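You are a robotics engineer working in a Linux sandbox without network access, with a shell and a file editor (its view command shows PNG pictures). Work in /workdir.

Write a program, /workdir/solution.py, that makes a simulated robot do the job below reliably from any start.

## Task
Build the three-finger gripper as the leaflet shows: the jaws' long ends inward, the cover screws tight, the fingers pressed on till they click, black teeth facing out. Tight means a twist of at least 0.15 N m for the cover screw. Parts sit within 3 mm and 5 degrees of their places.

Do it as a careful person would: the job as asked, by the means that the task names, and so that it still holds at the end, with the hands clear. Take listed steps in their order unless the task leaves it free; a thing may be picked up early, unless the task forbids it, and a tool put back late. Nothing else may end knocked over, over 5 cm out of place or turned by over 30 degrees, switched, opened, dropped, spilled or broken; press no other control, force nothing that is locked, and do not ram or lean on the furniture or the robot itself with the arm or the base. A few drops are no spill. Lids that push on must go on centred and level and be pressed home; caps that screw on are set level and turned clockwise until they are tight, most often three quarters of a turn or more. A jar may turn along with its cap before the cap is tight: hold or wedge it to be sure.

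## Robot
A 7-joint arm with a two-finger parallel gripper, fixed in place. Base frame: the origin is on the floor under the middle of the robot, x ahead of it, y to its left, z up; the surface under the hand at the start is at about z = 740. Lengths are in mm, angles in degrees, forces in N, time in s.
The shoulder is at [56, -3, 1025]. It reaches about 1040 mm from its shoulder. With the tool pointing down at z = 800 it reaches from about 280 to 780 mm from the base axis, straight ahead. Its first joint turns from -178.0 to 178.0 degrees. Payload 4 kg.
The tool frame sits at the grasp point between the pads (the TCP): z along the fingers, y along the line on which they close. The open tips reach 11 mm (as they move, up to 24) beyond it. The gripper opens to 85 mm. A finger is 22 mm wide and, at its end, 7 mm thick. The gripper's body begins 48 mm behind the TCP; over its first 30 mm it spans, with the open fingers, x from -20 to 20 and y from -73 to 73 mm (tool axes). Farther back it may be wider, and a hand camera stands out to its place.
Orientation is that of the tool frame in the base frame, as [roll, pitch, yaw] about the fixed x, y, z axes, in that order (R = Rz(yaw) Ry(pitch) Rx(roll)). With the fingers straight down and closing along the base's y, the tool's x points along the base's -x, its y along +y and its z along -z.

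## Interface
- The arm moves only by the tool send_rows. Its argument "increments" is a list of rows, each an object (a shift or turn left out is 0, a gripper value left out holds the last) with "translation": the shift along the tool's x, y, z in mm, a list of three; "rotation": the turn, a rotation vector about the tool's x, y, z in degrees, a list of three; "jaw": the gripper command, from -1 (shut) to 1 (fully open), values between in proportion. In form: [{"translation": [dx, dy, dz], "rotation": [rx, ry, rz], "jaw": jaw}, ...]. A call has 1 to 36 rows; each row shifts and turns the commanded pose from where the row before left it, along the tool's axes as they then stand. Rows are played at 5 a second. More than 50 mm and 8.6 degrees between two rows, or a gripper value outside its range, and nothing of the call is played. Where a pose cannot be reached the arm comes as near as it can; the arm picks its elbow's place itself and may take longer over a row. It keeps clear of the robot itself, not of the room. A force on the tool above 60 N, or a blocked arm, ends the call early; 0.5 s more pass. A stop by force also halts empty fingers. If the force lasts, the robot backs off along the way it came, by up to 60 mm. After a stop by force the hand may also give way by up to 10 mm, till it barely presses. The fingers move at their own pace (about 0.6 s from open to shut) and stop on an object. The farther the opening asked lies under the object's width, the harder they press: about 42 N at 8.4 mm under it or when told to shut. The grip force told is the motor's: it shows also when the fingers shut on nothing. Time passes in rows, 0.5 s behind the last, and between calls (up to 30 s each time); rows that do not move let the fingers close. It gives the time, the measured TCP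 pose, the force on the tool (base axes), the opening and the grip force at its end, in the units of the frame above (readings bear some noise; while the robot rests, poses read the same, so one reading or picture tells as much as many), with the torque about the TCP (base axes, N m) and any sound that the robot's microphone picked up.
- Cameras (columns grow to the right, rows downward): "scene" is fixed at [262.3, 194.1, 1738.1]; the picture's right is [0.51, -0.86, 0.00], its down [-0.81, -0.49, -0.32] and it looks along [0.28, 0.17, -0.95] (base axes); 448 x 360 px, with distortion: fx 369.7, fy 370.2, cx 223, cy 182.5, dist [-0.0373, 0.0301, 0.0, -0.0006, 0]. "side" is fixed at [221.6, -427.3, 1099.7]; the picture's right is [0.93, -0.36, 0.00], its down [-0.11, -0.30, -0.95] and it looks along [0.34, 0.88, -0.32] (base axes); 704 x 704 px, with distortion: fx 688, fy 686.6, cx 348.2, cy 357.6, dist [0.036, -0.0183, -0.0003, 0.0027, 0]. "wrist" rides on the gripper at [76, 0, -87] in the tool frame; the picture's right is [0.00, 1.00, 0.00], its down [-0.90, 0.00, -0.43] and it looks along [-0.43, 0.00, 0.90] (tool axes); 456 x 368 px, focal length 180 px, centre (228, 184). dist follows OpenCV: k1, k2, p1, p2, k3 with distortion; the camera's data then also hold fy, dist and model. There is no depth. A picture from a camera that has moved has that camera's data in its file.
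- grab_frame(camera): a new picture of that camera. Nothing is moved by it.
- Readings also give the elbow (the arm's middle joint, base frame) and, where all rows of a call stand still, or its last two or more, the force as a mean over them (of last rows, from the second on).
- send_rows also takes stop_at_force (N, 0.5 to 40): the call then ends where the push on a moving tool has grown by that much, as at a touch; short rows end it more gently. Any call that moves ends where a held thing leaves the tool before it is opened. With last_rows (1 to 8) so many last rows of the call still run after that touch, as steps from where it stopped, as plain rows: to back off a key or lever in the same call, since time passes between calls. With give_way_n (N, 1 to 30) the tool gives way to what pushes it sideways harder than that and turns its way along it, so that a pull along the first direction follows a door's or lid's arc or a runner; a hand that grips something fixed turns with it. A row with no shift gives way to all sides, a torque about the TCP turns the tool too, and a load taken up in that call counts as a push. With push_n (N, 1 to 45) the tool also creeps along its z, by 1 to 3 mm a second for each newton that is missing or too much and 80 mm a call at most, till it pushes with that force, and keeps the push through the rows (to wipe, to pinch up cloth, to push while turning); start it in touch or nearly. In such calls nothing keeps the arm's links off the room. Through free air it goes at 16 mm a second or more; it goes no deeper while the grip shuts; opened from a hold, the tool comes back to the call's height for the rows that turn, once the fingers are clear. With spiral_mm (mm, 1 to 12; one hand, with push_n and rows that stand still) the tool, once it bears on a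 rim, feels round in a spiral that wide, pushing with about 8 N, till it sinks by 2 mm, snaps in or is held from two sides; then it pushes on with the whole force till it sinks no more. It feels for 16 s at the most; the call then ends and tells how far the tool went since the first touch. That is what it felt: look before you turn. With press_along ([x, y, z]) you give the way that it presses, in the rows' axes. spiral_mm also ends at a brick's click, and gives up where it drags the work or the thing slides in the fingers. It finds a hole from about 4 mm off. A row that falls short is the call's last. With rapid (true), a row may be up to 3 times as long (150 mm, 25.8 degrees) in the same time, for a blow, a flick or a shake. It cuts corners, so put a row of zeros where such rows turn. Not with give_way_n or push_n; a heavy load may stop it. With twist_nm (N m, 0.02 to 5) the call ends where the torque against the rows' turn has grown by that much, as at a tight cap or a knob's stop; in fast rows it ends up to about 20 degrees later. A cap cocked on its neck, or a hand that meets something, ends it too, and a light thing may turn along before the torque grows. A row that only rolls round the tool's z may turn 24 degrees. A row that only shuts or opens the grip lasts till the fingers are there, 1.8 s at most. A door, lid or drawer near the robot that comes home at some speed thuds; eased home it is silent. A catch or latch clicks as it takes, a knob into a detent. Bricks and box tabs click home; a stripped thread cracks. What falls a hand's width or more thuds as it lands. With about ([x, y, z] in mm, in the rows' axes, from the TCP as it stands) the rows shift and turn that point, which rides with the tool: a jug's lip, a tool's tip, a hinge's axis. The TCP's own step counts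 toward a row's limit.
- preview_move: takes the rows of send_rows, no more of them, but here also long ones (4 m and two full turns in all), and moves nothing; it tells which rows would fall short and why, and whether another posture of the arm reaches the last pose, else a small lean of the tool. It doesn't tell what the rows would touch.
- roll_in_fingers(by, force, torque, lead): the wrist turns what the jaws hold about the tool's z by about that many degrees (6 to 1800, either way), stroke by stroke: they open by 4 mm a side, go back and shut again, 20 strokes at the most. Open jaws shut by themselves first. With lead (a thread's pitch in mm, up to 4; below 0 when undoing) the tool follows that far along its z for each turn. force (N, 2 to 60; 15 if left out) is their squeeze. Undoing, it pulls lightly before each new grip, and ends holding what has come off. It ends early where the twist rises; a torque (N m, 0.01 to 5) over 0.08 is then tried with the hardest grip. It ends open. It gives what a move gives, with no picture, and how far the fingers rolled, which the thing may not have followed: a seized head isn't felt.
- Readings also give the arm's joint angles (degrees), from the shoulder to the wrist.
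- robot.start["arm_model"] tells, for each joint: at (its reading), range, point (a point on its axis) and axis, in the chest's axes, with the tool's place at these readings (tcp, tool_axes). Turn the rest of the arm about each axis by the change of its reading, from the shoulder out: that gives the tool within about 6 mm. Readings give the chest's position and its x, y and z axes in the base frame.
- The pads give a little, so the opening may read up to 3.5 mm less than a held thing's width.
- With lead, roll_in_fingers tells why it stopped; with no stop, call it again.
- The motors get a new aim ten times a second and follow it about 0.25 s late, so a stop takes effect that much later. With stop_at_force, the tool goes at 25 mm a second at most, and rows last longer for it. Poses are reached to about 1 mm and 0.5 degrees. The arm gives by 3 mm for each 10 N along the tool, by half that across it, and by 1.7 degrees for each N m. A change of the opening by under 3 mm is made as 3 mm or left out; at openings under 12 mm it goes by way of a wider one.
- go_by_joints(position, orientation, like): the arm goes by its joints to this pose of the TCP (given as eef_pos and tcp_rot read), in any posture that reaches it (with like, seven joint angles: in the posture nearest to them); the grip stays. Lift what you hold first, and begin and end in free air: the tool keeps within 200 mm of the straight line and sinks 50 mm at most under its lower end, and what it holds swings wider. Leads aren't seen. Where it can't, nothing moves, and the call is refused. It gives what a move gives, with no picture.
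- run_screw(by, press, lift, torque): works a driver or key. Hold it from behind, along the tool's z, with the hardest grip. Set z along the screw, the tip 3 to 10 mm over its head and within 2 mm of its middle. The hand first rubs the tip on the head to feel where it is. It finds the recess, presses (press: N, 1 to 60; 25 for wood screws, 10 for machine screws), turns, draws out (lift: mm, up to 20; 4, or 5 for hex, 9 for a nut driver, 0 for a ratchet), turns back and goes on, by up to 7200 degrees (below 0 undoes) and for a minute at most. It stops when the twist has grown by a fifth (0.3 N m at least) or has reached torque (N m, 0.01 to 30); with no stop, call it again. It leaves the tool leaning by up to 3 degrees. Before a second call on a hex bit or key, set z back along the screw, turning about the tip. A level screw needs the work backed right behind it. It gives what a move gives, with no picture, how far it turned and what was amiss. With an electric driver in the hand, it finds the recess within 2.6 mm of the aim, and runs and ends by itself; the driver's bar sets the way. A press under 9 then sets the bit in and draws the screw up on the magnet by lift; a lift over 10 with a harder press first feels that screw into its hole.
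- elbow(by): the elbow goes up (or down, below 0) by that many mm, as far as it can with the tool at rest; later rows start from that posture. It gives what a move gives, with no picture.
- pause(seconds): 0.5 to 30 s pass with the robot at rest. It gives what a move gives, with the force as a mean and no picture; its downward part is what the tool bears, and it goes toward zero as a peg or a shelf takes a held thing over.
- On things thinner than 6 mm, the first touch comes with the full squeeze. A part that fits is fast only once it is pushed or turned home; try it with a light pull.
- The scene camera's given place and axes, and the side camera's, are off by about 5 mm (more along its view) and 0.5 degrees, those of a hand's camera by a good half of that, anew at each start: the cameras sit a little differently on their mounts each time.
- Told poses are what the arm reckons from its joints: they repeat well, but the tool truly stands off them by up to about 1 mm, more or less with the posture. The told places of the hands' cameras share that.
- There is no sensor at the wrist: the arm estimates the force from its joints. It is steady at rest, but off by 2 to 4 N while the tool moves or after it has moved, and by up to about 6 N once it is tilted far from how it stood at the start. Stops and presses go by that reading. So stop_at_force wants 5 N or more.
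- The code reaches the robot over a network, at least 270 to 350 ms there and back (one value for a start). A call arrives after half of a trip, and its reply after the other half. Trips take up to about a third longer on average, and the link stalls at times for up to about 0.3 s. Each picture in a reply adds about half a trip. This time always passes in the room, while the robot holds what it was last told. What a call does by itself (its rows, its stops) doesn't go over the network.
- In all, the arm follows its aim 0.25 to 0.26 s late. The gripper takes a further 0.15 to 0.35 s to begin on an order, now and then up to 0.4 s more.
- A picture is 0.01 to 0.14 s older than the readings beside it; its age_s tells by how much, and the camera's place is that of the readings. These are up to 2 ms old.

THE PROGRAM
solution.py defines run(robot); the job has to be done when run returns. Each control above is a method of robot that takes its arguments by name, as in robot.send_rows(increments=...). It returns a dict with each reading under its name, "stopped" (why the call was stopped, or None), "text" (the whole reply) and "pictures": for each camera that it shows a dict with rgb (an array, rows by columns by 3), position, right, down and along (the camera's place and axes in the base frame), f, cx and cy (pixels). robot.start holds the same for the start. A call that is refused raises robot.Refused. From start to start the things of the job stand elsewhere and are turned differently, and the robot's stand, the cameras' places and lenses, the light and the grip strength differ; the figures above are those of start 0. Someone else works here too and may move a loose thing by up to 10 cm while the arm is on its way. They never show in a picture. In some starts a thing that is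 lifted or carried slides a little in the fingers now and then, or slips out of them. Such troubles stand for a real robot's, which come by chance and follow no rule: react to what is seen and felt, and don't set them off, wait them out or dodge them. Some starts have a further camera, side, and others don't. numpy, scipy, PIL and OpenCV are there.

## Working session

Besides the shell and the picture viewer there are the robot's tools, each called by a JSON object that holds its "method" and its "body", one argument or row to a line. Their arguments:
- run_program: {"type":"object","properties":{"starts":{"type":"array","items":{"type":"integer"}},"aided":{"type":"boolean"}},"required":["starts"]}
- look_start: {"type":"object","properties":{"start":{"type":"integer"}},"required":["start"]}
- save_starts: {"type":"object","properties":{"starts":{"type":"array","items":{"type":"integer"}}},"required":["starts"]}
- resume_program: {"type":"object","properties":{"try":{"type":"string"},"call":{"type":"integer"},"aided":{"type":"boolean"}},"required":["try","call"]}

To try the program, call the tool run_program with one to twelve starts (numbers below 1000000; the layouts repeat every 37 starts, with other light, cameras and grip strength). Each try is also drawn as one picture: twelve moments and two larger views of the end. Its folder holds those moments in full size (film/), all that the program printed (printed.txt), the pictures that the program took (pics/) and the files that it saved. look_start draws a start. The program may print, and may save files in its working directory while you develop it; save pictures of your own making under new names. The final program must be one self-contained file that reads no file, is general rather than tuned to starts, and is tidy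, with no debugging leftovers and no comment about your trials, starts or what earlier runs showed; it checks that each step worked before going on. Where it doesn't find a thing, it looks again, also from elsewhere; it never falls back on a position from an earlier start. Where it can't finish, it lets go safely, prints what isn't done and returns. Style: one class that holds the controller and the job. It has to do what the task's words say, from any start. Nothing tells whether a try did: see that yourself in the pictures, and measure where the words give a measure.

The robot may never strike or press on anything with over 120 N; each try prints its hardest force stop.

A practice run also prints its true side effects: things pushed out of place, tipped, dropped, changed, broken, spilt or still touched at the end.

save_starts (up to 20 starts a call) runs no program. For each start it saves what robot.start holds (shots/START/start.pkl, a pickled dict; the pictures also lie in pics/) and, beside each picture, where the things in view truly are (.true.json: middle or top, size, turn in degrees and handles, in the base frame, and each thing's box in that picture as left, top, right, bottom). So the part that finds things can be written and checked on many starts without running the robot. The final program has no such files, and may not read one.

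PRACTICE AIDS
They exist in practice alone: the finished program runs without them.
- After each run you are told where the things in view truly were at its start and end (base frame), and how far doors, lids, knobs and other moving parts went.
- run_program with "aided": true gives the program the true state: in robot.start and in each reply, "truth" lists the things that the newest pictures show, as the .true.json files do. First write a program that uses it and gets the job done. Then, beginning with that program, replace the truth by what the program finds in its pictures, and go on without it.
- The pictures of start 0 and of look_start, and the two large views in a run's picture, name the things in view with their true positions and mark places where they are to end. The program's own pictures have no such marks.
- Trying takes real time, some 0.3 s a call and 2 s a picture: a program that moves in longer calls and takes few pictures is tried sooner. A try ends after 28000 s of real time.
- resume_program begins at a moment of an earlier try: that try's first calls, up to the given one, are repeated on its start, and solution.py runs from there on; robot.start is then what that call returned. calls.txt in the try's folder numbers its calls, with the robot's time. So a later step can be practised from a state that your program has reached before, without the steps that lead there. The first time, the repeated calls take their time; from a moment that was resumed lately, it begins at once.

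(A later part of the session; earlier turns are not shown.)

{"method": "run_program", "body": {
  "starts": [0,10,19,14,15,35,7,28,31,34,6,25],
  "aided": true
}}

```text
start 0: the program ran to its end; ended at 1209 s after 621 calls; force stops 0; side effects: none; picture: runs/017_start0/film.png
truly, at the start (base frame, mm): gripper piston middle [459.0, 316.0, 772.0], turned -107.0 degrees; bronze gland ring middle [456.0, 454.0, 744.0], turned -145.0 degrees; wedge cone middle [480.0, 681.0, 747.0], turned -31.0 degrees; gripper cover middle [616.0, 577.0, 750.0], turned -2.0 degrees; base jaw middle [462.0, 225.0, 757.0], turned -91.0 degrees; base jaw middle [359.0, 38.0, 757.0], turned -33.0 degrees; base jaw middle [624.0, 113.0, 757.0], turned -92.0 degrees; gripper finger middle [684.0, 424.0, 750.0], turned -157.0 degrees; cover screw middle [700.0, 142.0, 773.0], turned -90.0 degrees; gripper finger middle [584.0, 205.0, 750.0], turned -93.0 degrees; cover screw middle [700.0, 106.0, 773.0], turned -90.0 degrees; gripper finger middle [678.0, 268.0, 750.0], turned -143.0 degrees; cover screw middle [700.0, 70.0, 773.0], turned -90.0 degrees; yellow t-handle hex key middle [700.0, 8.0, 800.0], turned 180.0 degrees
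truly, at the end (base frame, mm): gripper piston middle [575.0, 300.0, 804.0], turned -107.0 degrees; bronze gland ring middle [575.0, 300.0, 794.0], turned -157.0 degrees; wedge cone middle [575.0, 300.0, 804.0], turned -62.0 degrees; gripper cover middle [616.0, 577.0, 750.0], turned -2.0 degrees; base jaw middle [558.0, 269.0, 815.0], turned -120.0 degrees; base jaw middle [519.0, 230.0, 767.0], turned -12.0 degrees; base jaw middle [558.0, 331.0, 815.0], turned 120.0 degrees; gripper finger middle [684.0, 424.0, 750.0], turned -157.0 degrees; cover screw middle [700.0, 142.0, 773.0], turned -90.0 degrees; gripper finger middle [585.0, 205.0, 750.0], turned -94.0 degrees; cover screw middle [700.0, 106.0, 773.0], turned -90.0 degrees; gripper finger middle [678.0, 268.0, 750.0], turned -143.0 degrees; cover screw middle [700.0, 70.0, 773.0], turned -90.0 degrees
Setback: the part slipped out of the fingers.
Setback: the part slipped out of the fingers.
Setback: the part slipped out of the fingers.
Setback: no jaw is to be seen.
Setback: no jaw is to be seen.
Setback: no jaw is to be seen.
Setback: no jaw is to be seen.
Setback: no jaw is to be seen.
Setback: no jaw is to be seen.
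Setback: no jaw is to be seen.
Setback: no jaw is to be seen.
Gave up: no jaw is to be seen.
Not done: 1 jaw not fitted, 1 cover not fitted, 3 screw not fitted, 3 finger not fitted, 3 screw not tight.

start 10: the program ran to its end; ended at 720 s after 279 calls; force stops 0; side effects: none; picture: runs/017_start10/film.png
truly, at the start (base frame, mm): gripper piston middle [337.0, 410.0, 772.0], turned -152.0 degrees; bronze gland ring middle [398.0, 319.0, 744.0], turned -144.0 degrees; wedge cone middle [617.0, 474.0, 747.0], turned 156.0 degrees; gripper cover middle [606.0, 365.0, 750.0], turned 100.0 degrees; base jaw middle [695.0, 250.0, 757.0], turned -119.0 degrees; base jaw middle [640.0, 100.0, 757.0], turned -121.0 degrees; base jaw middle [637.0, -47.0, 757.0], turned 36.0 degrees; gripper finger middle [587.0, 92.0, 750.0], turned -2.0 degrees; cover screw middle [700.0, 42.0, 773.0], turned -90.0 degrees; gripper finger middle [440.0, 174.0, 750.0], turned -157.0 degrees; cover screw middle [700.0, 6.0, 773.0], turned -90.0 degrees; gripper finger middle [464.0, -109.0, 750.0], turned -63.0 degrees; cover screw middle [700.0, -30.0, 773.0], turned -90.0 degrees
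truly, at the end (base frame, mm): gripper piston middle [575.0, 200.0, 804.0], turned 178.0 degrees; bronze gland ring middle [575.0, 200.0, 794.0], turned -157.0 degrees; wedge cone middle [608.0, 289.0, 754.0], turned -120.0 degrees; gripper cover middle [606.0, 365.0, 750.0], turned 100.0 degrees; base jaw middle [695.0, 250.0, 757.0], turned -119.0 degrees; base jaw middle [640.0, 100.0, 757.0], turned -121.0 degrees; base jaw middle [637.0, -47.0, 757.0], turned 36.0 degrees; gripper finger middle [587.0, 92.0, 750.0], turned -2.0 degrees; cover screw middle [700.0, 42.0, 773.0], turned -90.0 degrees; gripper finger middle [440.0, 174.0, 750.0], turned -157.0 degrees; cover screw middle [700.0, 6.0, 773.0], turned -90.0 degrees; gripper finger middle [464.0, -109.0, 750.0], turned -63.0 degrees; cover screw middle [700.0, -30.0, 773.0], turned -90.0 degrees; gripper leaflet middle [853.0, 165.0, 873.0], turned -91.0 degrees; yellow t-handle hex key middle [700.0, -92.0, 800.0], turned 180.0 degrees
Setback: the part slipped out of the fingers.
Setback: the cone is not where it was seen.
Setback: the cone is not where it was seen.
Setback: the cone is not where it was seen.
Setback: the cone is not where it was seen.
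Setback: the cone is not where it was seen.
Setback: the cone is not where it was seen.
Setback: the cone is not where it was seen.
Gave up: the cone is not where it was seen.
Not done: 1 cone not fitted, 3 jaw not fitted, 1 cover not fitted, 3 screw not fitted, 3 finger not fitted, 3 screw not tight.

start 19: the program ran to its end; ended at 1836 s after 531 calls; force stops 0; side effects: none; picture: runs/017_start19/film.png
truly, at the start (base frame, mm): gripper piston middle [703.0, 404.0, 772.0], turned -5.0 degrees; bronze gland ring middle [412.0, 212.0, 744.0], turned -79.0 degrees; wedge cone middle [408.0, 495.0, 747.0], turned -42.0 degrees; gripper cover middle [652.0, 561.0, 750.0], turned 140.0 degrees; base jaw middle [736.0, 168.0, 757.0], turned 37.0 degrees; base jaw middle [437.0, 150.0, 757.0], turned 164.0 degrees; base jaw middle [473.0, 1.0, 757.0], turned 61.0 degrees; gripper finger middle [577.0, 103.0, 750.0], turned 99.0 degrees; cover screw middle [700.0, 42.0, 773.0], turned -90.0 degrees; gripper finger middle [541.0, -118.0, 750.0], turned 139.0 degrees; cover screw middle [700.0, 6.0, 773.0], turned -90.0 degrees; gripper finger middle [381.0, -92.0, 750.0], turned -22.0 degrees; cover screw middle [700.0, -30.0, 773.0], turned -90.0 degrees; yellow t-handle hex key middle [700.0, -92.0, 800.0], turned -180.0 degrees
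truly, at the end (base frame, mm): gripper piston middle [575.0, 200.0, 804.0], turned -20.0 degrees; bronze gland ring middle [575.0, 200.0, 794.0], turned -98.0 degrees; wedge cone middle [575.0, 200.0, 804.0], turned -68.0 degrees; gripper cover middle [575.0, 200.0, 822.0], turned 150.0 degrees; base jaw middle [558.0, 230.0, 815.0], turned 120.0 degrees; base jaw middle [558.0, 170.0, 815.0], turned -120.0 degrees; base jaw middle [611.0, 200.0, 815.0], turned 0.0 degrees; gripper finger middle [617.0, 200.0, 846.0], turned 0.0 degrees; cover screw middle [597.0, 238.0, 815.0], turned -116.0 degrees; gripper finger middle [554.0, 164.0, 846.0], turned -120.0 degrees; cover screw middle [531.0, 200.0, 815.0], turned -82.0 degrees; gripper finger middle [555.0, 236.0, 846.0], turned 120.0 degrees; cover screw middle [597.0, 162.0, 815.0], turned -143.0 degrees; yellow t-handle hex key middle [700.0, -92.0, 800.0], turned -180.0 degrees; gripper leaflet middle [907.0, 302.0, 873.0], turned -90.0 degrees
Setback: the part slipped out of the fingers.
The gripper is built.

start 14: the program ran to its end; ended at 1637 s after 569 calls; force stops 0; side effects: none; picture: runs/017_start14/film.png
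truly, at the start (base frame, mm): gripper piston middle [604.0, -13.0, 772.0], turned 24.0 degrees; bronze gland ring middle [667.0, 216.0, 744.0], turned -55.0 degrees; wedge cone middle [552.0, 231.0, 747.0], turned 10.0 degrees; gripper cover middle [514.0, 425.0, 750.0], turned 25.0 degrees; base jaw middle [462.0, 30.0, 757.0], turned -151.0 degrees; base jaw middle [710.0, 46.0, 757.0], turned -92.0 degrees; base jaw middle [608.0, -85.0, 757.0], turned -138.0 degrees; gripper finger middle [749.0, 322.0, 750.0], turned 39.0 degrees; cover screw middle [700.0, -58.0, 773.0], turned -90.0 degrees; gripper finger middle [662.0, -276.0, 750.0], turned 18.0 degrees; cover screw middle [700.0, -94.0, 773.0], turned -90.0 degrees; gripper finger middle [439.0, -92.0, 750.0], turned 91.0 degrees; cover screw middle [700.0, -130.0, 773.0], turned -90.0 degrees; yellow t-handle hex key middle [700.0, -192.0, 800.0], turned -180.0 degrees
truly, at the end (base frame, mm): gripper piston middle [575.0, 100.0, 804.0], turned 32.0 degrees; bronze gland ring middle [575.0, 101.0, 794.0], turned -68.0 degrees; wedge cone middle [576.0, 100.0, 804.0], turned -7.0 degrees; gripper cover middle [575.0, 100.0, 822.0], turned 30.0 degrees; base jaw middle [557.0, 70.0, 815.0], turned -120.0 degrees; base jaw middle [611.0, 101.0, 815.0], turned 0.0 degrees; base jaw middle [557.0, 131.0, 815.0], turned 120.0 degrees; gripper finger middle [553.0, 137.0, 846.0], turned 120.0 degrees; cover screw middle [597.0, 138.0, 815.0], turned -124.0 degrees; gripper finger middle [617.0, 100.0, 846.0], turned 0.0 degrees; cover screw middle [531.0, 100.0, 815.0], turned -109.0 degrees; gripper finger middle [554.0, 64.0, 846.0], turned -120.0 degrees; cover screw middle [597.0, 62.0, 815.0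], turned -49.0 degrees; yellow t-handle hex key middle [700.0, -192.0, 800.0], turned -180.0 degrees; gripper leaflet middle [898.0, 34.0, 873.0], turned -93.0 degrees
Setback: the part slipped out of the fingers.
Setback: the part slipped out of the fingers.
The gripper is built.

start 15: the program ran to its end; ended at 352 s after 183 calls; force stops 0; side effects: none; picture: runs/017_start15/film.png
truly, at the start (base frame, mm): gripper piston middle [304.0, 434.0, 772.0], turned -109.0 degrees; bronze gland ring middle [558.0, 391.0, 744.0], turned -155.0 degrees; wedge cone middle [406.0, 217.0, 747.0], turned 54.0 degrees; gripper cover middle [595.0, 640.0, 750.0], turned -38.0 degrees; base jaw middle [509.0, 138.0, 757.0], turned 157.0 degrees; base jaw middle [496.0, -8.0, 757.0], turned 128.0 degrees; base jaw middle [772.0, 87.0, 757.0], turned 78.0 degrees; gripper finger middle [560.0, -86.0, 750.0], turned 18.0 degrees; cover screw middle [700.0, 92.0, 773.0], turned -90.0 degrees; gripper finger middle [606.0, 92.0, 750.0], turned 45.0 degrees; cover screw middle [700.0, 56.0, 773.0], turned -90.0 degrees; gripper finger middle [660.0, 17.0, 750.0], turned 70.0 degrees; cover screw middle [700.0, 20.0, 773.0], turned -90.0 degrees
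truly, at the end (base frame, mm): gripper piston middle [575.0, 250.0, 804.0], turned -139.0 degrees; bronze gland ring middle [575.0, 250.0, 794.0], turned -173.0 degrees; wedge cone middle [575.0, 251.0, 804.0], turned 53.0 degrees; gripper cover middle [595.0, 640.0, 750.0], turned -38.0 degrees; base jaw middle [557.0, 220.0, 815.0], turned -120.0 degrees; base jaw middle [557.0, 280.0, 815.0], turned 120.0 degrees; base jaw middle [610.0, 251.0, 815.0], turned 0.0 degrees; gripper finger middle [560.0, -86.0, 750.0], turned 18.0 degrees; cover screw middle [700.0, 92.0, 773.0], turned -90.0 degrees; gripper finger middle [606.0, 92.0, 750.0], turned 45.0 degrees; cover screw middle [700.0, 56.0, 773.0], turned -90.0 degrees; gripper finger middle [660.0, 17.0, 750.0], turned 70.0 degrees; cover screw middle [700.0, 20.0, 773.0], turned -90.0 degrees; gripper leaflet middle [878.0, 350.0, 873.0], turned -95.0 degrees
Setback: there is no way to take the cover.
Setback: there is no way to take the cover.
Setback: there is no way to take the cover.
Setback: there is no way to take the cover.
Setback: there is no way to take the cover.
Setback: there is no way to take the cover.
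Setback: there is no way to take the cover.
Setback: there is no way to take the cover.
Gave up: there is no way to take the cover.
Not done: 1 cover not fitted, 3 screw not fitted, 3 finger not fitted, 3 screw not tight.

start 35: the program ran to its end; ended at 1748 s after 647 calls; force stops 0; side effects: none; picture: runs/017_start35/film.png
truly, at the start (base frame, mm): gripper piston middle [600.0, 360.0, 772.0], turned -78.0 degrees; bronze gland ring middle [615.0, 446.0, 744.0], turned -90.0 degrees; wedge cone middle [404.0, 427.0, 747.0], turned -5.0 degrees; gripper cover middle [609.0, 642.0, 750.0], turned -125.0 degrees; base jaw middle [510.0, 63.0, 757.0], turned -79.0 degrees; base jaw middle [449.0, 158.0, 757.0], turned -117.0 degrees; base jaw middle [399.0, 0.0, 757.0], turned -180.0 degrees; gripper finger middle [688.0, 306.0, 750.0], turned -35.0 degrees; cover screw middle [700.0, 42.0, 773.0], turned -90.0 degrees; gripper finger middle [382.0, 73.0, 750.0], turned 157.0 degrees; cover screw middle [700.0, 6.0, 773.0], turned -90.0 degrees; gripper finger middle [778.0, -22.0, 750.0], turned -109.0 degrees; cover screw middle [700.0, -30.0, 773.0], turned -90.0 degrees; yellow t-handle hex key middle [700.0, -92.0, 800.0], turned -180.0 degrees
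truly, at the end (base frame, mm): gripper piston middle [575.0, 200.0, 804.0], turned -47.0 degrees; bronze gland ring middle [575.0, 200.0, 794.0], turned -97.0 degrees; wedge cone middle [575.0, 200.0, 804.0], turned -37.0 degrees; gripper cover middle [575.0, 201.0, 822.0], turned -90.0 degrees; base jaw middle [611.0, 201.0, 815.0], turned 0.0 degrees; base jaw middle [557.0, 169.0, 815.0], turned -121.0 degrees; base jaw middle [557.0, 231.0, 815.0], turned 120.0 degrees; gripper finger middle [617.0, 201.0, 846.0], turned 0.0 degrees; cover screw middle [597.0, 238.0, 815.0], turned -109.0 degrees; gripper finger middle [554.0, 237.0, 846.0], turned 120.0 degrees; cover screw middle [531.0, 200.0, 815.0], turned -78.0 degrees; gripper finger middle [554.0, 164.0, 846.0], turned -121.0 degrees; cover screw middle [597.0, 162.0, 815.0], turned -144.0 degrees; yellow t-handle hex key middle [700.0, -92.0, 800.0], turned -180.0 degrees; gripper leaflet middle [898.0, 237.0, 873.0], turned -86.0 degrees
Setback: the fingers did not close on the gland ring.
Setback: the fingers did not close on the gland ring.
Setback: the part slipped out of the fingers.
Setback: the part slipped out of the fingers.
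Setback: the part slipped out of the fingers.
Setback: the part slipped out of the fingers.
Setback: the part slipped out of the fingers.
Setback: the part slipped out of the fingers.
Setback: the part slipped out of the fingers.
The gripper is built.

start 7: the program ran to its end; ended at 2206 s after 563 calls; force stops 0; side effects: none; picture: runs/017_start7/film.png
truly, at the start (base frame, mm): gripper piston middle [479.0, 311.0, 772.0], turned 2.0 degrees; bronze gland ring middle [478.0, 581.0, 744.0], turned 170.0 degrees; wedge cone middle [552.0, 554.0, 747.0], turned 104.0 degrees; gripper cover middle [680.0, 486.0, 750.0], turned 85.0 degrees; base jaw middle [674.0, -113.0, 757.0], turned -16.0 degrees; base jaw middle [561.0, 60.0, 757.0], turned -164.0 degrees; base jaw middle [413.0, 78.0, 757.0], turned 168.0 degrees; gripper finger middle [775.0, 344.0, 750.0], turned -170.0 degrees; cover screw middle [750.0, 92.0, 773.0], turned -90.0 degrees; gripper finger middle [538.0, 121.0, 750.0], turned -173.0 degrees; cover screw middle [750.0, 56.0, 773.0], turned -90.0 degrees; gripper finger middle [766.0, 205.0, 750.0], turned 20.0 degrees; cover screw middle [750.0, 20.0, 773.0], turned -90.0 degrees; yellow t-handle hex key middle [750.0, -42.0, 800.0], turned -180.0 degrees
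truly, at the end (base frame, mm): gripper piston middle [625.0, 250.0, 804.0], turned 3.0 degrees; bronze gland ring middle [625.0, 251.0, 794.0], turned 127.0 degrees; wedge cone middle [625.0, 251.0, 804.0], turned 92.0 degrees; gripper cover middle [625.0, 250.0, 822.0], turned 150.0 degrees; base jaw middle [661.0, 251.0, 815.0], turned 0.0 degrees; base jaw middle [608.0, 220.0, 815.0], turned -120.0 degrees; base jaw middle [607.0, 282.0, 815.0], turned 120.0 degrees; gripper finger middle [667.0, 251.0, 846.0], turned 0.0 degrees; cover screw middle [647.0, 288.0, 815.0], turned -82.0 degrees; gripper finger middle [605.0, 215.0, 846.0], turned -120.0 degrees; cover screw middle [647.0, 212.0, 815.0], turned -77.0 degrees; gripper finger middle [604.0, 287.0, 846.0], turned 120.0 degrees; cover screw middle [581.0, 250.0, 815.0], turned -139.0 degrees; gripper leaflet middle [920.0, 224.0, 873.0], turned -93.0 degrees; yellow t-handle hex key middle [750.0, -42.0, 800.0], turned -180.0 degrees
The gripper is built.

start 28: the program ran to its end; ended at 1535 s after 528 calls; force stops 0; side effects: none; picture: runs/017_start28/film.png
truly, at the start (base frame, mm): gripper piston middle [356.0, 429.0, 772.0], turned 35.0 degrees; bronze gland ring middle [448.0, 318.0, 744.0], turned 90.0 degrees; wedge cone middle [506.0, 435.0, 747.0], turned 48.0 degrees; gripper cover middle [673.0, 411.0, 750.0], turned -55.0 degrees; base jaw middle [632.0, 15.0, 757.0], turned 164.0 degrees; base jaw middle [556.0, -202.0, 757.0], turned -83.0 degrees; base jaw middle [688.0, 135.0, 757.0], turned 102.0 degrees; gripper finger middle [689.0, 243.0, 750.0], turned 14.0 degrees; cover screw middle [700.0, 42.0, 773.0], turned -90.0 degrees; gripper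 finger middle [737.0, 144.0, 750.0], turned -173.0 degrees; cover screw middle [700.0, 6.0, 773.0], turned -90.0 degrees; gripper finger middle [372.0, -59.0, 750.0], turned -112.0 degrees; cover screw middle [700.0, -30.0, 773.0], turned -90.0 degrees; yellow t-handle hex key middle [700.0, -92.0, 800.0], turned -180.0 degrees
truly, at the end (base frame, mm): gripper piston middle [575.0, 200.0, 804.0], turned 6.0 degrees; bronze gland ring middle [575.0, 200.0, 794.0], turned 71.0 degrees; wedge cone middle [575.0, 200.0, 804.0], turned 21.0 degrees; gripper cover middle [574.0, 200.0, 822.0], turned 30.0 degrees; base jaw middle [558.0, 170.0, 815.0], turned -120.0 degrees; base jaw middle [611.0, 201.0, 815.0], turned 0.0 degrees; base jaw middle [558.0, 231.0, 815.0], turned 120.0 degrees; gripper finger middle [617.0, 201.0, 846.0], turned 0.0 degrees; cover screw middle [597.0, 238.0, 815.0], turned -109.0 degrees; gripper finger middle [555.0, 164.0, 846.0], turned -120.0 degrees; cover screw middle [531.0, 200.0, 815.0], turned -68.0 degrees; gripper finger middle [555.0, 236.0, 846.0], turned 120.0 degrees; cover screw middle [597.0, 162.0, 815.0], turned -142.0 degrees; gripper leaflet middle [877.0, 88.0, 873.0], turned -90.0 degrees; yellow t-handle hex key middle [700.0, -92.0, 800.0], turned -180.0 degrees
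Setback: the part slipped out of the fingers.
The gripper is built.

start 31: the program ran to its end; ended at 1677 s after 551 calls; force stops 0; side effects: none; picture: runs/017_start31/film.png
truly, at the start (base frame, mm): gripper piston middle [681.0, 149.0, 772.0], turned 0.0 degrees; bronze gland ring middle [384.0, 301.0, 744.0], turned -59.0 degrees; wedge cone middle [472.0, 161.0, 747.0], turned 170.0 degrees; gripper cover middle [636.0, 415.0, 750.0], turned -174.0 degrees; base jaw middle [734.0, -197.0, 757.0], turned 157.0 degrees; base jaw middle [587.0, -76.0, 757.0], turned -21.0 degrees; base jaw middle [423.0, 106.0, 757.0], turned 8.0 degrees; gripper finger middle [746.0, 59.0, 750.0], turned 80.0 degrees; cover screw middle [700.0, 42.0, 773.0], turned -90.0 degrees; gripper finger middle [685.0, 241.0, 750.0], turned 49.0 degrees; cover screw middle [700.0, 6.0, 773.0], turned -90.0 degrees; gripper finger middle [436.0, -163.0, 750.0], turned 73.0 degrees; cover screw middle [700.0, -30.0, 773.0], turned -90.0 degrees
truly, at the end (base frame, mm): gripper piston middle [575.0, 200.0, 804.0], turned 0.0 degrees; bronze gland ring middle [575.0, 200.0, 794.0], turned -72.0 degrees; wedge cone middle [575.0, 200.0, 804.0], turned 172.0 degrees; gripper cover middle [575.0, 200.0, 822.0], turned 150.0 degrees; base jaw middle [557.0, 170.0, 815.0], turned -120.0 degrees; base jaw middle [557.0, 231.0, 815.0], turned 120.0 degrees; base jaw middle [611.0, 201.0, 815.0], turned 0.0 degrees; gripper finger middle [617.0, 201.0, 846.0], turned 0.0 degrees; cover screw middle [597.0, 238.0, 815.0], turned -111.0 degrees; gripper finger middle [554.0, 237.0, 846.0], turned 120.0 degrees; cover screw middle [531.0, 200.0, 815.0],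 turned -78.0 degrees; gripper finger middle [554.0, 164.0, 846.0], turned -120.0 degrees; cover screw middle [597.0, 162.0, 815.0], turned -141.0 degrees; gripper leaflet middle [905.0, 185.0, 873.0], turned -92.0 degrees; yellow t-handle hex key middle [700.0, -92.0, 800.0], turned -180.0 degrees
The gripper is built.

start 34: the program ran to its end; ended at 1146 s after 463 calls; force stops 0; side effects: none; picture: runs/017_start34/film.png
truly, at the start (base frame, mm): gripper piston middle [507.0, 537.0, 772.0], turned -150.0 degrees; bronze gland ring middle [443.0, 671.0, 744.0], turned 81.0 degrees; wedge cone middle [635.0, 618.0, 747.0], turned -140.0 degrees; gripper cover middle [422.0, 330.0, 750.0], turned 61.0 degrees; base jaw middle [810.0, 145.0, 757.0], turned 57.0 degrees; base jaw middle [319.0, 132.0, 757.0], turned -76.0 degrees; base jaw middle [526.0, -48.0, 757.0], turned 90.0 degrees; gripper finger middle [442.0, 187.0, 750.0], turned 73.0 degrees; cover screw middle [700.0, 142.0, 773.0], turned -90.0 degrees; gripper finger middle [342.0, 203.0, 750.0], turned -104.0 degrees; cover screw middle [700.0, 106.0, 773.0], turned -90.0 degrees; gripper finger middle [514.0, 112.0, 750.0], turned -153.0 degrees; cover screw middle [700.0, 70.0, 773.0], turned -90.0 degrees; yellow t-handle hex key middle [700.0, 8.0, 800.0], turned -180.0 degrees
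truly, at the end (base frame, mm): gripper piston middle [575.0, 300.0, 804.0], turned -150.0 degrees; bronze gland ring middle [575.0, 300.0, 794.0], turned 53.0 degrees; wedge cone middle [575.0, 301.0, 804.0], turned -142.0 degrees; gripper cover middle [575.0, 300.0, 822.0], turned 30.0 degrees; base jaw middle [557.0, 332.0, 815.0], turned 120.0 degrees; base jaw middle [611.0, 300.0, 815.0], turned 0.0 degrees; base jaw middle [557.0, 269.0, 815.0], turned -120.0 degrees; gripper finger middle [442.0, 187.0, 750.0], turned 73.0 degrees; cover screw middle [597.0, 338.0, 815.0], turned -136.0 degrees; gripper finger middle [342.0, 203.0, 750.0], turned -104.0 degrees; cover screw middle [531.0, 300.0, 822.0], turned -61.0 degrees; gripper finger middle [514.0, 112.0, 750.0], turned -153.0 degrees; cover screw middle [597.0, 262.0, 822.0], turned -117.0 degrees; gripper leaflet middle [846.0, 429.0, 873.0], turned -77.0 degrees; yellow t-handle hex key middle [700.0, 8.0, 800.0], turned -180.0 degrees
Setback: a screw does not come tight.
Setback: a screw does not come tight.
Setback: a screw does not come tight.
Setback: a screw does not come tight.
Setback: a screw does not come tight.
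Setback: a screw does not come tight.
Setback: a screw does not come tight.
Setback: a screw does not come tight.
Gave up: a screw does not come tight.
Not done: 3 finger not fitted, 3 screw not tight.

start 6: the program ran to its end; ended at 1685 s after 542 calls; force stops 0; side effects: none; picture: runs/017_start6/film.png
truly, at the start (base frame, mm): gripper piston middle [381.0, 424.0, 772.0], turned -85.0 degrees; bronze gland ring middle [454.0, 641.0, 744.0], turned -144.0 degrees; wedge cone middle [481.0, 426.0, 747.0], turned -115.0 degrees; gripper cover middle [634.0, 550.0, 750.0], turned -45.0 degrees; base jaw middle [669.0, 253.0, 757.0], turned -86.0 degrees; base jaw middle [602.0, 95.0, 757.0], turned 71.0 degrees; base jaw middle [430.0, 254.0, 757.0], turned -24.0 degrees; gripper finger middle [579.0, 405.0, 750.0], turned 59.0 degrees; cover screw middle [700.0, 142.0, 773.0], turned -90.0 degrees; gripper finger middle [526.0, 29.0, 750.0], turned 104.0 degrees; cover screw middle [700.0, 106.0, 773.0], turned -90.0 degrees; gripper finger middle [446.0, 110.0, 750.0], turned -78.0 degrees; cover screw middle [700.0, 70.0, 773.0], turned -90.0 degrees
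truly, at the end (base frame, mm): gripper piston middle [575.0, 300.0, 804.0], turned -100.0 degrees; bronze gland ring middle [575.0, 300.0, 794.0], turned 172.0 degrees; wedge cone middle [575.0, 301.0, 804.0], turned -128.0 degrees; gripper cover middle [574.0, 300.0, 822.0], turned 30.0 degrees; base jaw middle [558.0, 270.0, 815.0], turned -120.0 degrees; base jaw middle [557.0, 332.0, 815.0], turned 120.0 degrees; base jaw middle [611.0, 301.0, 815.0], turned 0.0 degrees; gripper finger middle [554.0, 337.0, 846.0], turned 120.0 degrees; cover screw middle [597.0, 338.0, 815.0], turned -128.0 degrees; gripper finger middle [555.0, 264.0, 846.0], turned -120.0 degrees; cover screw middle [531.0, 300.0, 815.0], turned -74.0 degrees; gripper finger middle [617.0, 301.0, 846.0], turned 0.0 degrees; cover screw middle [597.0, 262.0, 815.0], turned -152.0 degrees; gripper leaflet middle [874.0, 191.0, 873.0], turned -84.0 degrees; yellow t-handle hex key middle [700.0, 8.0, 800.0], turned -180.0 degrees
The gripper is built.

start 25: the program ran to its end; ended at 1047 s after 437 calls; force stops 0; side effects: none; picture: runs/017_start25/film.png
truly, at the start (base frame, mm): gripper piston middle [675.0, -270.0, 772.0], turned 158.0 degrees; bronze gland ring middle [602.0, -208.0, 744.0], turned -126.0 degrees; wedge cone middle [473.0, -225.0, 747.0], turned -49.0 degrees; gripper cover middle [761.0, -118.0, 750.0], turned -27.0 degrees; base jaw middle [371.0, -473.0, 757.0], turned 162.0 degrees; base jaw middle [385.0, -383.0, 757.0], turned 155.0 degrees; base jaw middle [227.0, -300.0, 757.0], turned 87.0 degrees; gripper finger middle [280.0, -404.0, 750.0], turned 35.0 degrees; cover screw middle [525.0, -536.0, 773.0], turned -135.0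 degrees; gripper finger middle [454.0, -409.0, 750.0], turned 136.0 degrees; cover screw middle [499.0, -562.0, 773.0], turned -135.0 degrees; gripper finger middle [601.0, -477.0, 750.0], turned -138.0 degrees; cover screw middle [474.0, -587.0, 773.0], turned -135.0 degrees
truly, at the end (base frame, mm): gripper piston middle [548.0, -336.0, 804.0], turned 143.0 degrees; bronze gland ring middle [548.0, -336.0, 794.0], turned -143.0 degrees; wedge cone middle [548.0, -336.0, 804.0], turned -52.0 degrees; gripper cover middle [548.0, -336.0, 822.0], turned -15.0 degrees; base jaw middle [558.0, -302.0, 815.0], turned 75.0 degrees; base jaw middle [514.0, -345.0, 815.0], turned -165.0 degrees; base jaw middle [573.0, -362.0, 815.0], turned -45.0 degrees; gripper finger middle [280.0, -404.0, 750.0], turned 35.0 degrees; cover screw middle [590.0, -325.0, 815.0], turned -170.0 degrees; gripper finger middle [454.0, -409.0, 750.0], turned 136.0 degrees; cover screw middle [517.0, -305.0, 822.0], turned -120.0 degrees; gripper finger middle [601.0, -477.0, 750.0], turned -138.0 degrees; cover screw middle [537.0, -378.0, 822.0], turned -44.0 degrees; gripper leaflet middle [815.0, -524.0, 873.0], turned -132.0 degrees; yellow t-handle hex key middle [430.0, -631.0, 800.0], turned 135.0 degrees
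Setback: a screw does not come tight.
Setback: a screw does not come tight.
Setback: a screw does not come tight.
Setback: a screw does not come tight.
Setback: a screw does not come tight.
Setback: a screw does not come tight.
Setback: a screw does not come tight.
Setback: a screw does not come tight.
Gave up: a screw does not come tight.
Not done: 3 finger not fitted, 3 screw not tight.
```

```bash
cd /workdir; for s in 34 25; do grep -n "TIGHTEN" -A22 runs/017_start$s/log.txt | cut -c1-290 | sed -n 1,52p | grep -v "look\|send1 \|send2 "; echo; done
```

```text
386:TIGHTEN
387-   #287 t571 send7  [598.7 338.5 874.9] [ 0.1 -0.3  0.2] F [ 1.7 -2.  -0.1] w 25.0 q [20. 54. 74.  6.]  
391-  refit screw [-0.2 -0.2  0.   0. ] sup 0.72 len 118
392-   #291 t575 send3 {'stop_at_force': 16} [597.9 337.9 863.9] [-0.3  0.3 -0. ] F [ 0.8 -1.7  0.9] w 20.8 q [20. 57. 72.  6.]  
393-   #292 t577 send4 {'stop_at_force': 12} [598.5 338.6 854.7] [ 0.2 -0.2 -0.2] F [ 0.6 -0.9  0.8] w 20.8 q [20. 56. 72.  7.]  
394-   #293 t578 send4 {'stop_at_force': 9.5} [598.6 338.5 850.2] [-0.3  0.3 -0. ] F [ 1.7 -1.5  0.9] w 20.8 q [20. 57. 70.  6.]  
396-   #295 t629 roll0 {'by': 720, 'force': 15, 'torque': 0.25, 'lead': 1.25} [597.7 338.8 848.2] [179.8  -0.2   0.2] F [ 2.2 -0.3  1.3] w 19.5 q [  36.   58.   73. -166.]  {'fingers rolled': 720.0, 'strokes': 5}
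398-   #297 t697 roll0 {'by': 720, 'force': 15, 'torque': 0.25, 'lead': 1.25} [598.  337.8 849.1] [-0.4 -0.   0.9] F [ 0.4 -1.2  0.8] w 19.5 q [-6. 56. 69. -5.]  {'fingers rolled': 720.0, 'strokes': 6}
400-   #299 t756 roll0 {'by': 720, 'force': 15, 'torque': 0.25, 'lead': 1.25} [598.8 338.1 847.7] [-0.2 -0.   1. ] F [ 2.9 -1.5  0.4] w 18.2 q [-6. 56. 69. -5.]  {'fingers rolled': 720.0, 'strokes': 6}
402-   #301 t809 roll0 {'by': 720, 'force': 15, 'torque': 0.25, 'lead': 1.25} [598.8 338.5 850.2] [130.1   0.5  -0.5] F [ 1.8 -2.   1.2] w 0.0 q [-34.  55.  73. 113.] the grip shut on nothing {'fingers rolled': 410.0, 'strokes': 5}
404-   #303 t812 roll0 {'by': 720, 'force': 15, 'torque': 0.25, 'lead': 1.25} [598.7 338.5 850.3] [130.1   0.5  -0.5] F [ 1.7 -2.1  0.7] w 0.0 q [-34.  55.  73. 113.] the jaws are shut, and hold nothing {'fingers rolled': 0.0, 'strokes': 0}
406-   #305 t816 roll0 {'by': 720, 'force': 15, 'torque': 0.25, 'lead': 1.25} [598.7 338.5 850.3] [130.1   0.5  -0.5] F [ 1.7 -2.1  0.8] w 0.0 q [-34.  55.  73. 113.] the jaws are shut, and hold nothing {'fingers rolled': 0.0, 'strokes': 0}
408-   #307 t819 roll0 {'by': 720, 'force': 15, 'torque': 0.25, 'lead': 1.25} [598.7 338.5 850.3] [130.1   0.5  -0.5] F [ 1.5 -2.1  1.5] w 0.0 q [-34.  55.  73. 113.] the jaws are shut, and hold nothing {'fingers rolled': 0.0, 'strokes': 0}
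--
412:TIGHTEN
413-   #309 t825 send20  [598.6 338.5 875.2] [ 0.  -0.2  0.2] F [ 1.9 -2.1  1.6] w 0.0 q [-6. 54. 73. -5.]  
417-  refit screw [-0.2 -0.5  0.   0. ] sup 0.35 len 119
418-   #313 t830 send3 {'stop_at_force': 16} [598.6 337.4 864.6] [ 0.1 -0.  -0.2] F [ 1.9 -1.5  0.8] w 20.8 q [-6. 55. 71. -5.]  
419-   #314 t832 send4 {'stop_at_force': 12} [598.6 338.4 854.7] [ 0.  -0.  -0.2] F [ 2.7 -1.6  0.2] w 20.8 q [-6. 56. 70. -5.]  
420-   #315 t833 send4 {'stop_at_force': 9.5} [597.6 338.  849.9] [ 0.  -0.1  0.2] F [ 2.2 -3.1  1.5] w 20.8 q [-6. 56. 69. -5.]  
422-   #317 t903 roll0 {'by': 720, 'force': 15, 'torque': 0.25, 'lead': 1.25} [597.6 338.3 850.3] [151.7  -0.6  -0.2] F [0.9 0.2 1. ] w 12.8 q [-37.  57.  73. 132.] it turns too hard, or the strokes slip, at about 0.02 N m {'fingers rolled': 332.0, 'strokes': 5}
424-   #319 t907 roll0 {'by': 720, 'force': 15, 'torque': 0.25, 'lead': 1.25} [597.6 338.3 850.3] [151.7  -0.6  -0.2] F [ 1.8 -0.8  1.4] w 0.0 q [-37.  57.  73. 132.] the jaws are shut, and hold nothing {'fingers rolled': 0.0, 'strokes': 0}
426-   #321 t911 roll0 {'by': 720, 'force': 15, 'torque': 0.25, 'lead': 1.25} [597.6 338.3 850.3] [151.7  -0.6  -0.2] F [ 1.8 -0.8  1.4] w 0.0 q [-37.  57.  73. 132.] the jaws are shut, and hold nothing {'fingers rolled': 0.0, 'strokes': 0}
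428-   #323 t914 roll0 {'by': 720, 'force': 15, 'torque': 0.25, 'lead': 1.25} [597.6 338.3 850.3] [151.7  -0.6  -0.2] F [ 1.8 -0.7  1.4] w 0.0 q [-37.  57.  73. 132.] the jaws are shut, and hold nothing {'fingers rolled': 0.0, 'strokes': 0}
430-   #325 t918 roll0 {'by': 720, 'force': 15, 'torque': 0.25, 'lead': 1.25} [597.7 338.3 850.3] [151.7  -0.6  -0.2] F [ 1.8 -0.7  1.5] w 0.0 q [-37.  57.  73. 132.] the jaws are shut, and hold nothing {'fingers rolled': 0.0, 'strokes': 0}
432-   #327 t921 roll0 {'by': 720, 'force': 15, 'torque': 0.25, 'lead': 1.25} [597.6 338.3 850.3] [151.7  -0.6  -0.2] F [ 1.8 -0.8  1.4] w 0.0 q [-37.  57.  73. 132.] the jaws are shut, and hold nothing {'fingers rolled': 0.0, 'strokes': 0}
434-   #329 t925 roll0 {'by': 720, 'force': 15, 'torque': 0.25, 'lead': 1.25} [597.6 338.3 850.3] [151.7  -0.6  -0.2] F [ 1.9 -0.8  1.5] w 0.0 q [-37.  57.  73. 132.] the jaws are shut, and hold nothing {'fingers rolled': 0.0, 'strokes': 0}
--
438:TIGHTEN
439-   #331 t932 send23  [598.6 338.6 874.9] [ 0.2 -0.   0.3] F [ 1.3 -1.   1.2] w 0.0 q [-3. 54. 73. -3.]  

356:TIGHTEN
357-   #261 t502 send7  [ 591.4 -325.1  875. ] [ 0.1  0.  -0. ] F [-1.4  0.  -1.2] w 24.8 q [-3. 59. 70.  1.]  
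361-  refit screw [-0.  -0.1 -0.   0. ] sup 0.71 len 119
362-   #265 t506 send3 {'stop_at_force': 16} [ 590.4 -325.7  864.7] [ 0.2  0.  -0. ] F [-1.1  0.9  0.6] w 20.8 q [-3. 59. 69.  1.]  
363-   #266 t508 send4 {'stop_at_force': 12} [ 590.7 -325.2  853.7] [-0.4 -0.   0. ] F [-1.3  0.6 -0.2] w 20.8 q [-3. 60. 68.  1.]  
364-   #267 t510 send4 {'stop_at_force': 9.5} [ 590.9 -325.1  851.2] [0.1 0.1 0. ] F [-1.1  0.3 -0.7] w 20.8 q [-3. 61. 67.  1.]  
366-   #269 t560 roll0 {'by': 720, 'force': 15, 'torque': 0.25, 'lead': 1.25} [ 589.9 -324.4  849.3] [179.9  -0.6   0.2] F [-0.2 -0.3 -1.2] w 20.8 q [  42.   63.   72. -157.]  {'fingers rolled': 720.0, 'strokes': 5}
368-   #271 t618 roll0 {'by': 720, 'force': 15, 'torque': 0.25, 'lead': 1.25} [ 590.7 -324.5  847.3] [179.4  -1.1   0.5] F [-1.4 -0.4  0.3] w 20.1 q [  43.   64.   71. -156.]  {'fingers rolled': 720.0, 'strokes': 5}
370-   #273 t677 roll0 {'by': 720, 'force': 15, 'torque': 0.25, 'lead': 1.25} [ 590.  -324.4  845.7] [179.4  -0.9   1. ] F [-0.2  2.1 -1. ] w 20.1 q [  44.   64.   72. -156.]  {'fingers rolled': 720.0, 'strokes': 5}
372-   #275 t745 roll0 {'by': 720, 'force': 15, 'torque': 0.25, 'lead': 1.25} [ 590.2 -324.2  845.9] [180.   -0.    1.5] F [-0.9  1.4 -0.5] w 20.5 q [  44.   63.   73. -157.]  {'fingers rolled': 720.0, 'strokes': 5}
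374-   #277 t786 roll0 {'by': 720, 'force': 15, 'torque': 0.25, 'lead': 1.25} [ 590.3 -323.   849.5] [ 3.6  0.8 -0.6] F [-1.6 -0.3 -0.2] w 0.0 q [ 3. 63. 65.  8.] the grip shut on nothing {'fingers rolled': 218.0, 'strokes': 3}
376-   #279 t790 roll0 {'by': 720, 'force': 15, 'torque': 0.25, 'lead': 1.25} [ 590.3 -323.   849.5] [ 3.6  0.8 -0.6] F [-1.6 -0.3 -0.2] w 0.0 q [ 3. 63. 65.  8.] the jaws are shut, and hold nothing {'fingers rolled': 0.0, 'strokes': 0}
378-   #281 t793 roll0 {'by': 720, 'force': 15, 'torque': 0.25, 'lead': 1.25} [ 590.3 -323.   849.5] [ 3.6  0.8 -0.6] F [-1.5 -0.3 -0.2] w 0.0 q [ 3. 63. 65.  8.] the jaws are shut, and hold nothing {'fingers rolled': 0.0, 'strokes': 0}
--
382:TIGHTEN
383-   #283 t796 send4  [ 590.5 -325.4  874.9] [ 0.3 -0.1 -0.2] F [-0.3  1.6 -0.2] w 0.0 q [ 4. 59. 70.  5.]  
387-  refit screw [-0.2  0.1  0.  -0. ] sup 0.34 len 120
388-   #287 t801 send3 {'stop_at_force': 16} [ 591.2 -325.4  864.6] [-0.3  0.2  0.3] F [-0.4  1.3  0.3] w 20.8 q [ 4. 60. 69.  5.]  
389-   #288 t802 send4 {'stop_at_force': 12} [ 590.5 -325.   853.8] [ 0.1 -0.1 -0.2] F [-1.5  0.3  0.2] w 20.8 q [ 4. 60. 68.  5.]  
390-   #289 t804 send4 {'stop_at_force': 9.5} [ 590.5 -324.7  851. ] [ 0.1 -0.1 -0.2] F [-1.6  0.   0.3] w 20.8 q [ 4. 61. 67.  5.]  
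392-   #291 t808 roll0 {'by': 720, 'force': 15, 'torque': 0.25, 'lead': 1.25} [ 590.5 -324.7  851.1] [ 0.1 -0.1 -0.2] F [-1.5  0.   0.3] w 0.0 q [ 4. 61. 67.  5.] the jaws are shut, and hold nothing {'fingers rolled': 0.0, 'strokes': 0}
394-   #293 t811 roll0 {'by': 720, 'force': 15, 'torque': 0.25, 'lead': 1.25} [ 590.5 -324.7  851.1] [ 0.1 -0.1 -0.2] F [-1.5 -0.1  0.3] w 0.0 q [ 4. 61. 67.  5.] the jaws are shut, and hold nothing {'fingers rolled': 0.0, 'strokes': 0}
396-   #295 t815 roll0 {'by': 720, 'force': 15, 'torque': 0.25, 'lead': 1.25} [ 590.5 -324.6  851.1] [ 0.1 -0.1 -0.2] F [-1.6 -0.1  0.3] w 0.0 q [ 4. 61. 67.  5.] the jaws are shut, and hold nothing {'fingers rolled': 0.0, 'strokes': 0}
398-   #297 t818 roll0 {'by': 720, 'force': 15, 'torque': 0.25, 'lead': 1.25} [ 590.5 -324.6  851.1] [ 0.1 -0.1 -0.2] F [-1.5 -0.1  0.3] w 0.0 q [ 4. 61. 67.  5.] the jaws are shut, and hold nothing {'fingers rolled': 0.0, 'strokes': 0}
400-   #299 t822 roll0 {'by': 720, 'force': 15, 'torque': 0.25, 'lead': 1.25} [ 590.5 -324.6  851.1] [ 0.1 -0.1 -0.2] F [-1.6  0.   0.3] w 0.0 q [ 4. 61. 67.  5.] the jaws are shut, and hold nothing {'fingers rolled': 0.0, 'strokes': 0}
402-   #301 t825 roll0 {'by': 720, 'force': 15, 'torque': 0.25, 'lead': 1.25} [ 590.5 -324.6  851.1] [ 0.1 -0.1 -0.2] F [-1.6  0.   0.3] w 0.0 q [ 4. 61. 67.  5.] the jaws are shut, and hold nothing {'fingers rolled': 0.0, 'strokes': 0}
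404-   #303 t829 roll0 {'by': 720, 'force': 15, 'torque': 0.25, 'lead': 1.25} [ 590.5 -324.7  851.1] [ 0.1 -0.1 -0.2] F [-1.5  0.   0.3] w 0.0 q [ 4. 61. 67.  5.] the jaws are shut, and hold nothing {'fingers rolled': 0.0, 'strokes': 0}
--
408:TIGHTEN
409-   #305 t832 send4  [ 591.1 -325.4  875. ] [0.1 0.2 0.3] F [-0.4  0.9 -1.1] w 0.0 q [ 4. 59. 70.  5.]  
```

```bash
cd /workdir && for s in 19 14 35 7 28 31 6; do echo "== $s"; grep "roll0\|FEEL screw\|TIGHTEN" runs/017_start$s/log.txt | sed -E "s/\{'by': 720, 'force': 15, 'torque': 0.25, 'lead': 1.25\}//; s/q \[[^]]*\]//; s/F \[[^]]*\]//; s/'fingers rolled'://; s/'strokes'://; s/the twist at the wrist rose to the torque asked for/TIGHT/" | cut -c4-150 | head -$([ $s = 19 -o $s = 7 -o $s = 28 ] && echo 24 || echo 0); done
```

```text
== 19
HTEN
#307 t634 roll0  [597.2 238.7 847.4] [179.9  -0.5  -0.1]  w 19.5   { 720.0,  5}
#309 t693 roll0  [597.  238.7 845.8] [179.6  -0.5   0.2]  w 20.3   { 720.0,  5}
#311 t752 roll0  [597.7 239.1 845.8] [179.4  -0.6   0.5]  w 18.3   { 720.0,  5}
#313 t824 roll0  [596.7 238.4 845.8] [17.4 -0.3  0.2]  w 18.3   { 255.0,  8}
#315 t911 roll0  [597.5 238.5 847.1] [119.7   0.7   0.1]  w 18.3  TIGHT { 353.0,  12}
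L screw 0.5
HTEN
#332 t987 roll0  [531.3 200.6 849.8] [179.4  -0.2   0.4]  w 18.3   { 720.0,  5}
#334 t1046 roll0  [531.4 200.8 848.3] [179.6  -0.1   0.6]  w 18.3   { 720.0,  5}
#336 t1105 roll0  [531.4 200.6 846.3] [179.5   0.1   0.2]  w 18.3   { 720.0,  5}
#338 t1183 roll0  [531.  200.6 846.5] [42.3 -0.9 -0.4]  w 18.7  TIGHT { 273.0,  10}
L screw 0.7
HTEN
#356 t1258 roll0  [597.  162.5 847.4] [-179.9   -0.    -0.2]  w 19.5   { 720.0,  5}
#358 t1317 roll0  [597.5 162.3 845.3] [179.5  -0.8  -0.3]  w 19.5   { 720.0,  5}
#360 t1376 roll0  [597.5 162.4 845.5] [179.5  -1.4  -0.5]  w 20.3   { 720.0,  5}
#362 t1446 roll0  [597.1 162.1 845.6] [158.7  -1.5  -0.6]  w 18.3   { 550.0,  8}
#364 t1490 roll0  [596.9 162.5 846. ] [-131.7   -1.2    1.1]  w 19.5  TIGHT { 286.0,  4}
L screw 0.7
== 14
== 35
== 7
HTEN
#308 t681 roll0  [580.6 250.8 849.6] [179.7   0.3  -0.3]  w 19.7   { 720.0,  5}
#310 t740 roll0  [580.1 250.6 847.9] [-180.    -0.1   -0.5]  w 18.7   { 720.0,  5}
#312 t799 roll0  [580.3 250.4 846.2] [-179.8   -0.3   -0.8]  w 18.7   { 720.0,  5}
#314 t861 roll0  [580.2 250.7 846.1] [170.3  -0.2   0.2]  w 18.7   { 551.0,  6}
#316 t935 roll0  [579.9 250.5 846.9] [-76.4   0.3   0.8]  w 18.7   { 608.0,  6}
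#318 t987 roll0  [580.  250.8 846.4] [-148.5   -0.7    0.6]  w 18.7  TIGHT { 187.0,  7}
L screw 0.1
HTEN
#335 t1065 roll0  [646.8 212.8 849.6] [179.9  -0.3  -0.3]  w 19.7   { 720.0,  5}
#337 t1124 roll0  [646.5 212.7 847.3] [179.7  -0.   -0. ]  w 18.7   { 720.0,  5}
#339 t1182 roll0  [646.2 212.6 844.9] [179.3  -0.    0.1]  w 18.7   { 720.0,  5}
#341 t1252 roll0  [645.4 212.3 846. ] [179.4  -0.2   0.1]  w 18.7   { 720.0,  5}
#343 t1316 roll0  [645.7 212.4 846.4] [-6.3 -0.1  0.3]  w 18.7   { 368.0,  7}
#345 t1353 roll0  [645.5 212.7 846.9] [-18.5  -0.1   0.3]  w 18.5  TIGHT { 182.0,  5}
L screw 0.2
HTEN
#362 t1437 roll0  [645.7 288.5 850. ] [-0.4 -0.7  0.4]  w 19.7   { 720.0,  6}
#364 t1497 roll0  [646.4 289.  848.2] [-0.4 -1.   0.4]  w 18.7   { 720.0,  6}
#366 t1557 roll0  [646.4 288.8 845.7] [-0.6 -1.4  0.1]  w 18.7   { 720.0,  6}
#368 t1618 roll0  [646.7 288.9 845.3] [-170.3    1.4   -0.7]  w 18.7   { 591.0,  8}
#370 t1687 roll0  [646.9 288.5 845.9] [-74.5  -1.4  -1.2]  w 20.9   { 565.0,  7}
#372 t1754 roll0  [646.7 289.1 845.8] [-74.8  -1.1  -1. ]  w 18.7   { 720.0,  6}
#374 t1816 roll0  [646.2 289.1 845.2] [-81.2  -1.5  -0.5]  w 18.7  TIGHT { 546.0,  6}
== 28
HTEN
#302 t629 roll0  [596.9 238.2 847.4] [179.7  -0.3   0.3]  w 19.6   { 720.0,  5}
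#304 t688 roll0  [596.9 238.4 844.8] [179.5   0.1   0.9]  w 19.6   { 720.0,  5}
#306 t747 roll0  [596.8 238.2 845. ] [179.5   0.5   0.3]  w 19.6   { 720.0,  5}
#308 t771 roll0  [596.8 238.3 845.6] [18.5 -0.4 -0.3]  w 18.4  TIGHT { 32.0,  2}
L screw 0.2
HTEN
#325 t844 roll0  [530.8 200.  850.4] [180.    0.4  -0.5]  w 18.4   { 720.0,  5}
#327 t903 roll0  [531.1 199.5 848.3] [179.9   0.2  -1.2]  w 18.4   { 720.0,  5}
#329 t969 roll0  [531.1 199.3 845.9] [-119.4   -1.1   -1.1]  w 18.4  TIGHT { 685.0,  6}
L screw 0.1
HTEN
#346 t1045 roll0  [596.6 161.9 849.8] [179.5  -0.7   0.2]  w 20.4   { 720.0,  5}
#348 t1103 roll0  [596.6 162.2 848.5] [179.6  -0.6   1. ]  w 18.4   { 720.0,  5}
#350 t1162 roll0  [596.  162.1 845.8] [179.3  -1.    1.4]  w 18.4   { 720.0,  5}
#352 t1184 roll0  [595.7 162.1 846. ] [-8.8  1.  -0.8]  w 18.4  TIGHT { 2.0,  2}
L screw 0.1
== 31
== 6
```

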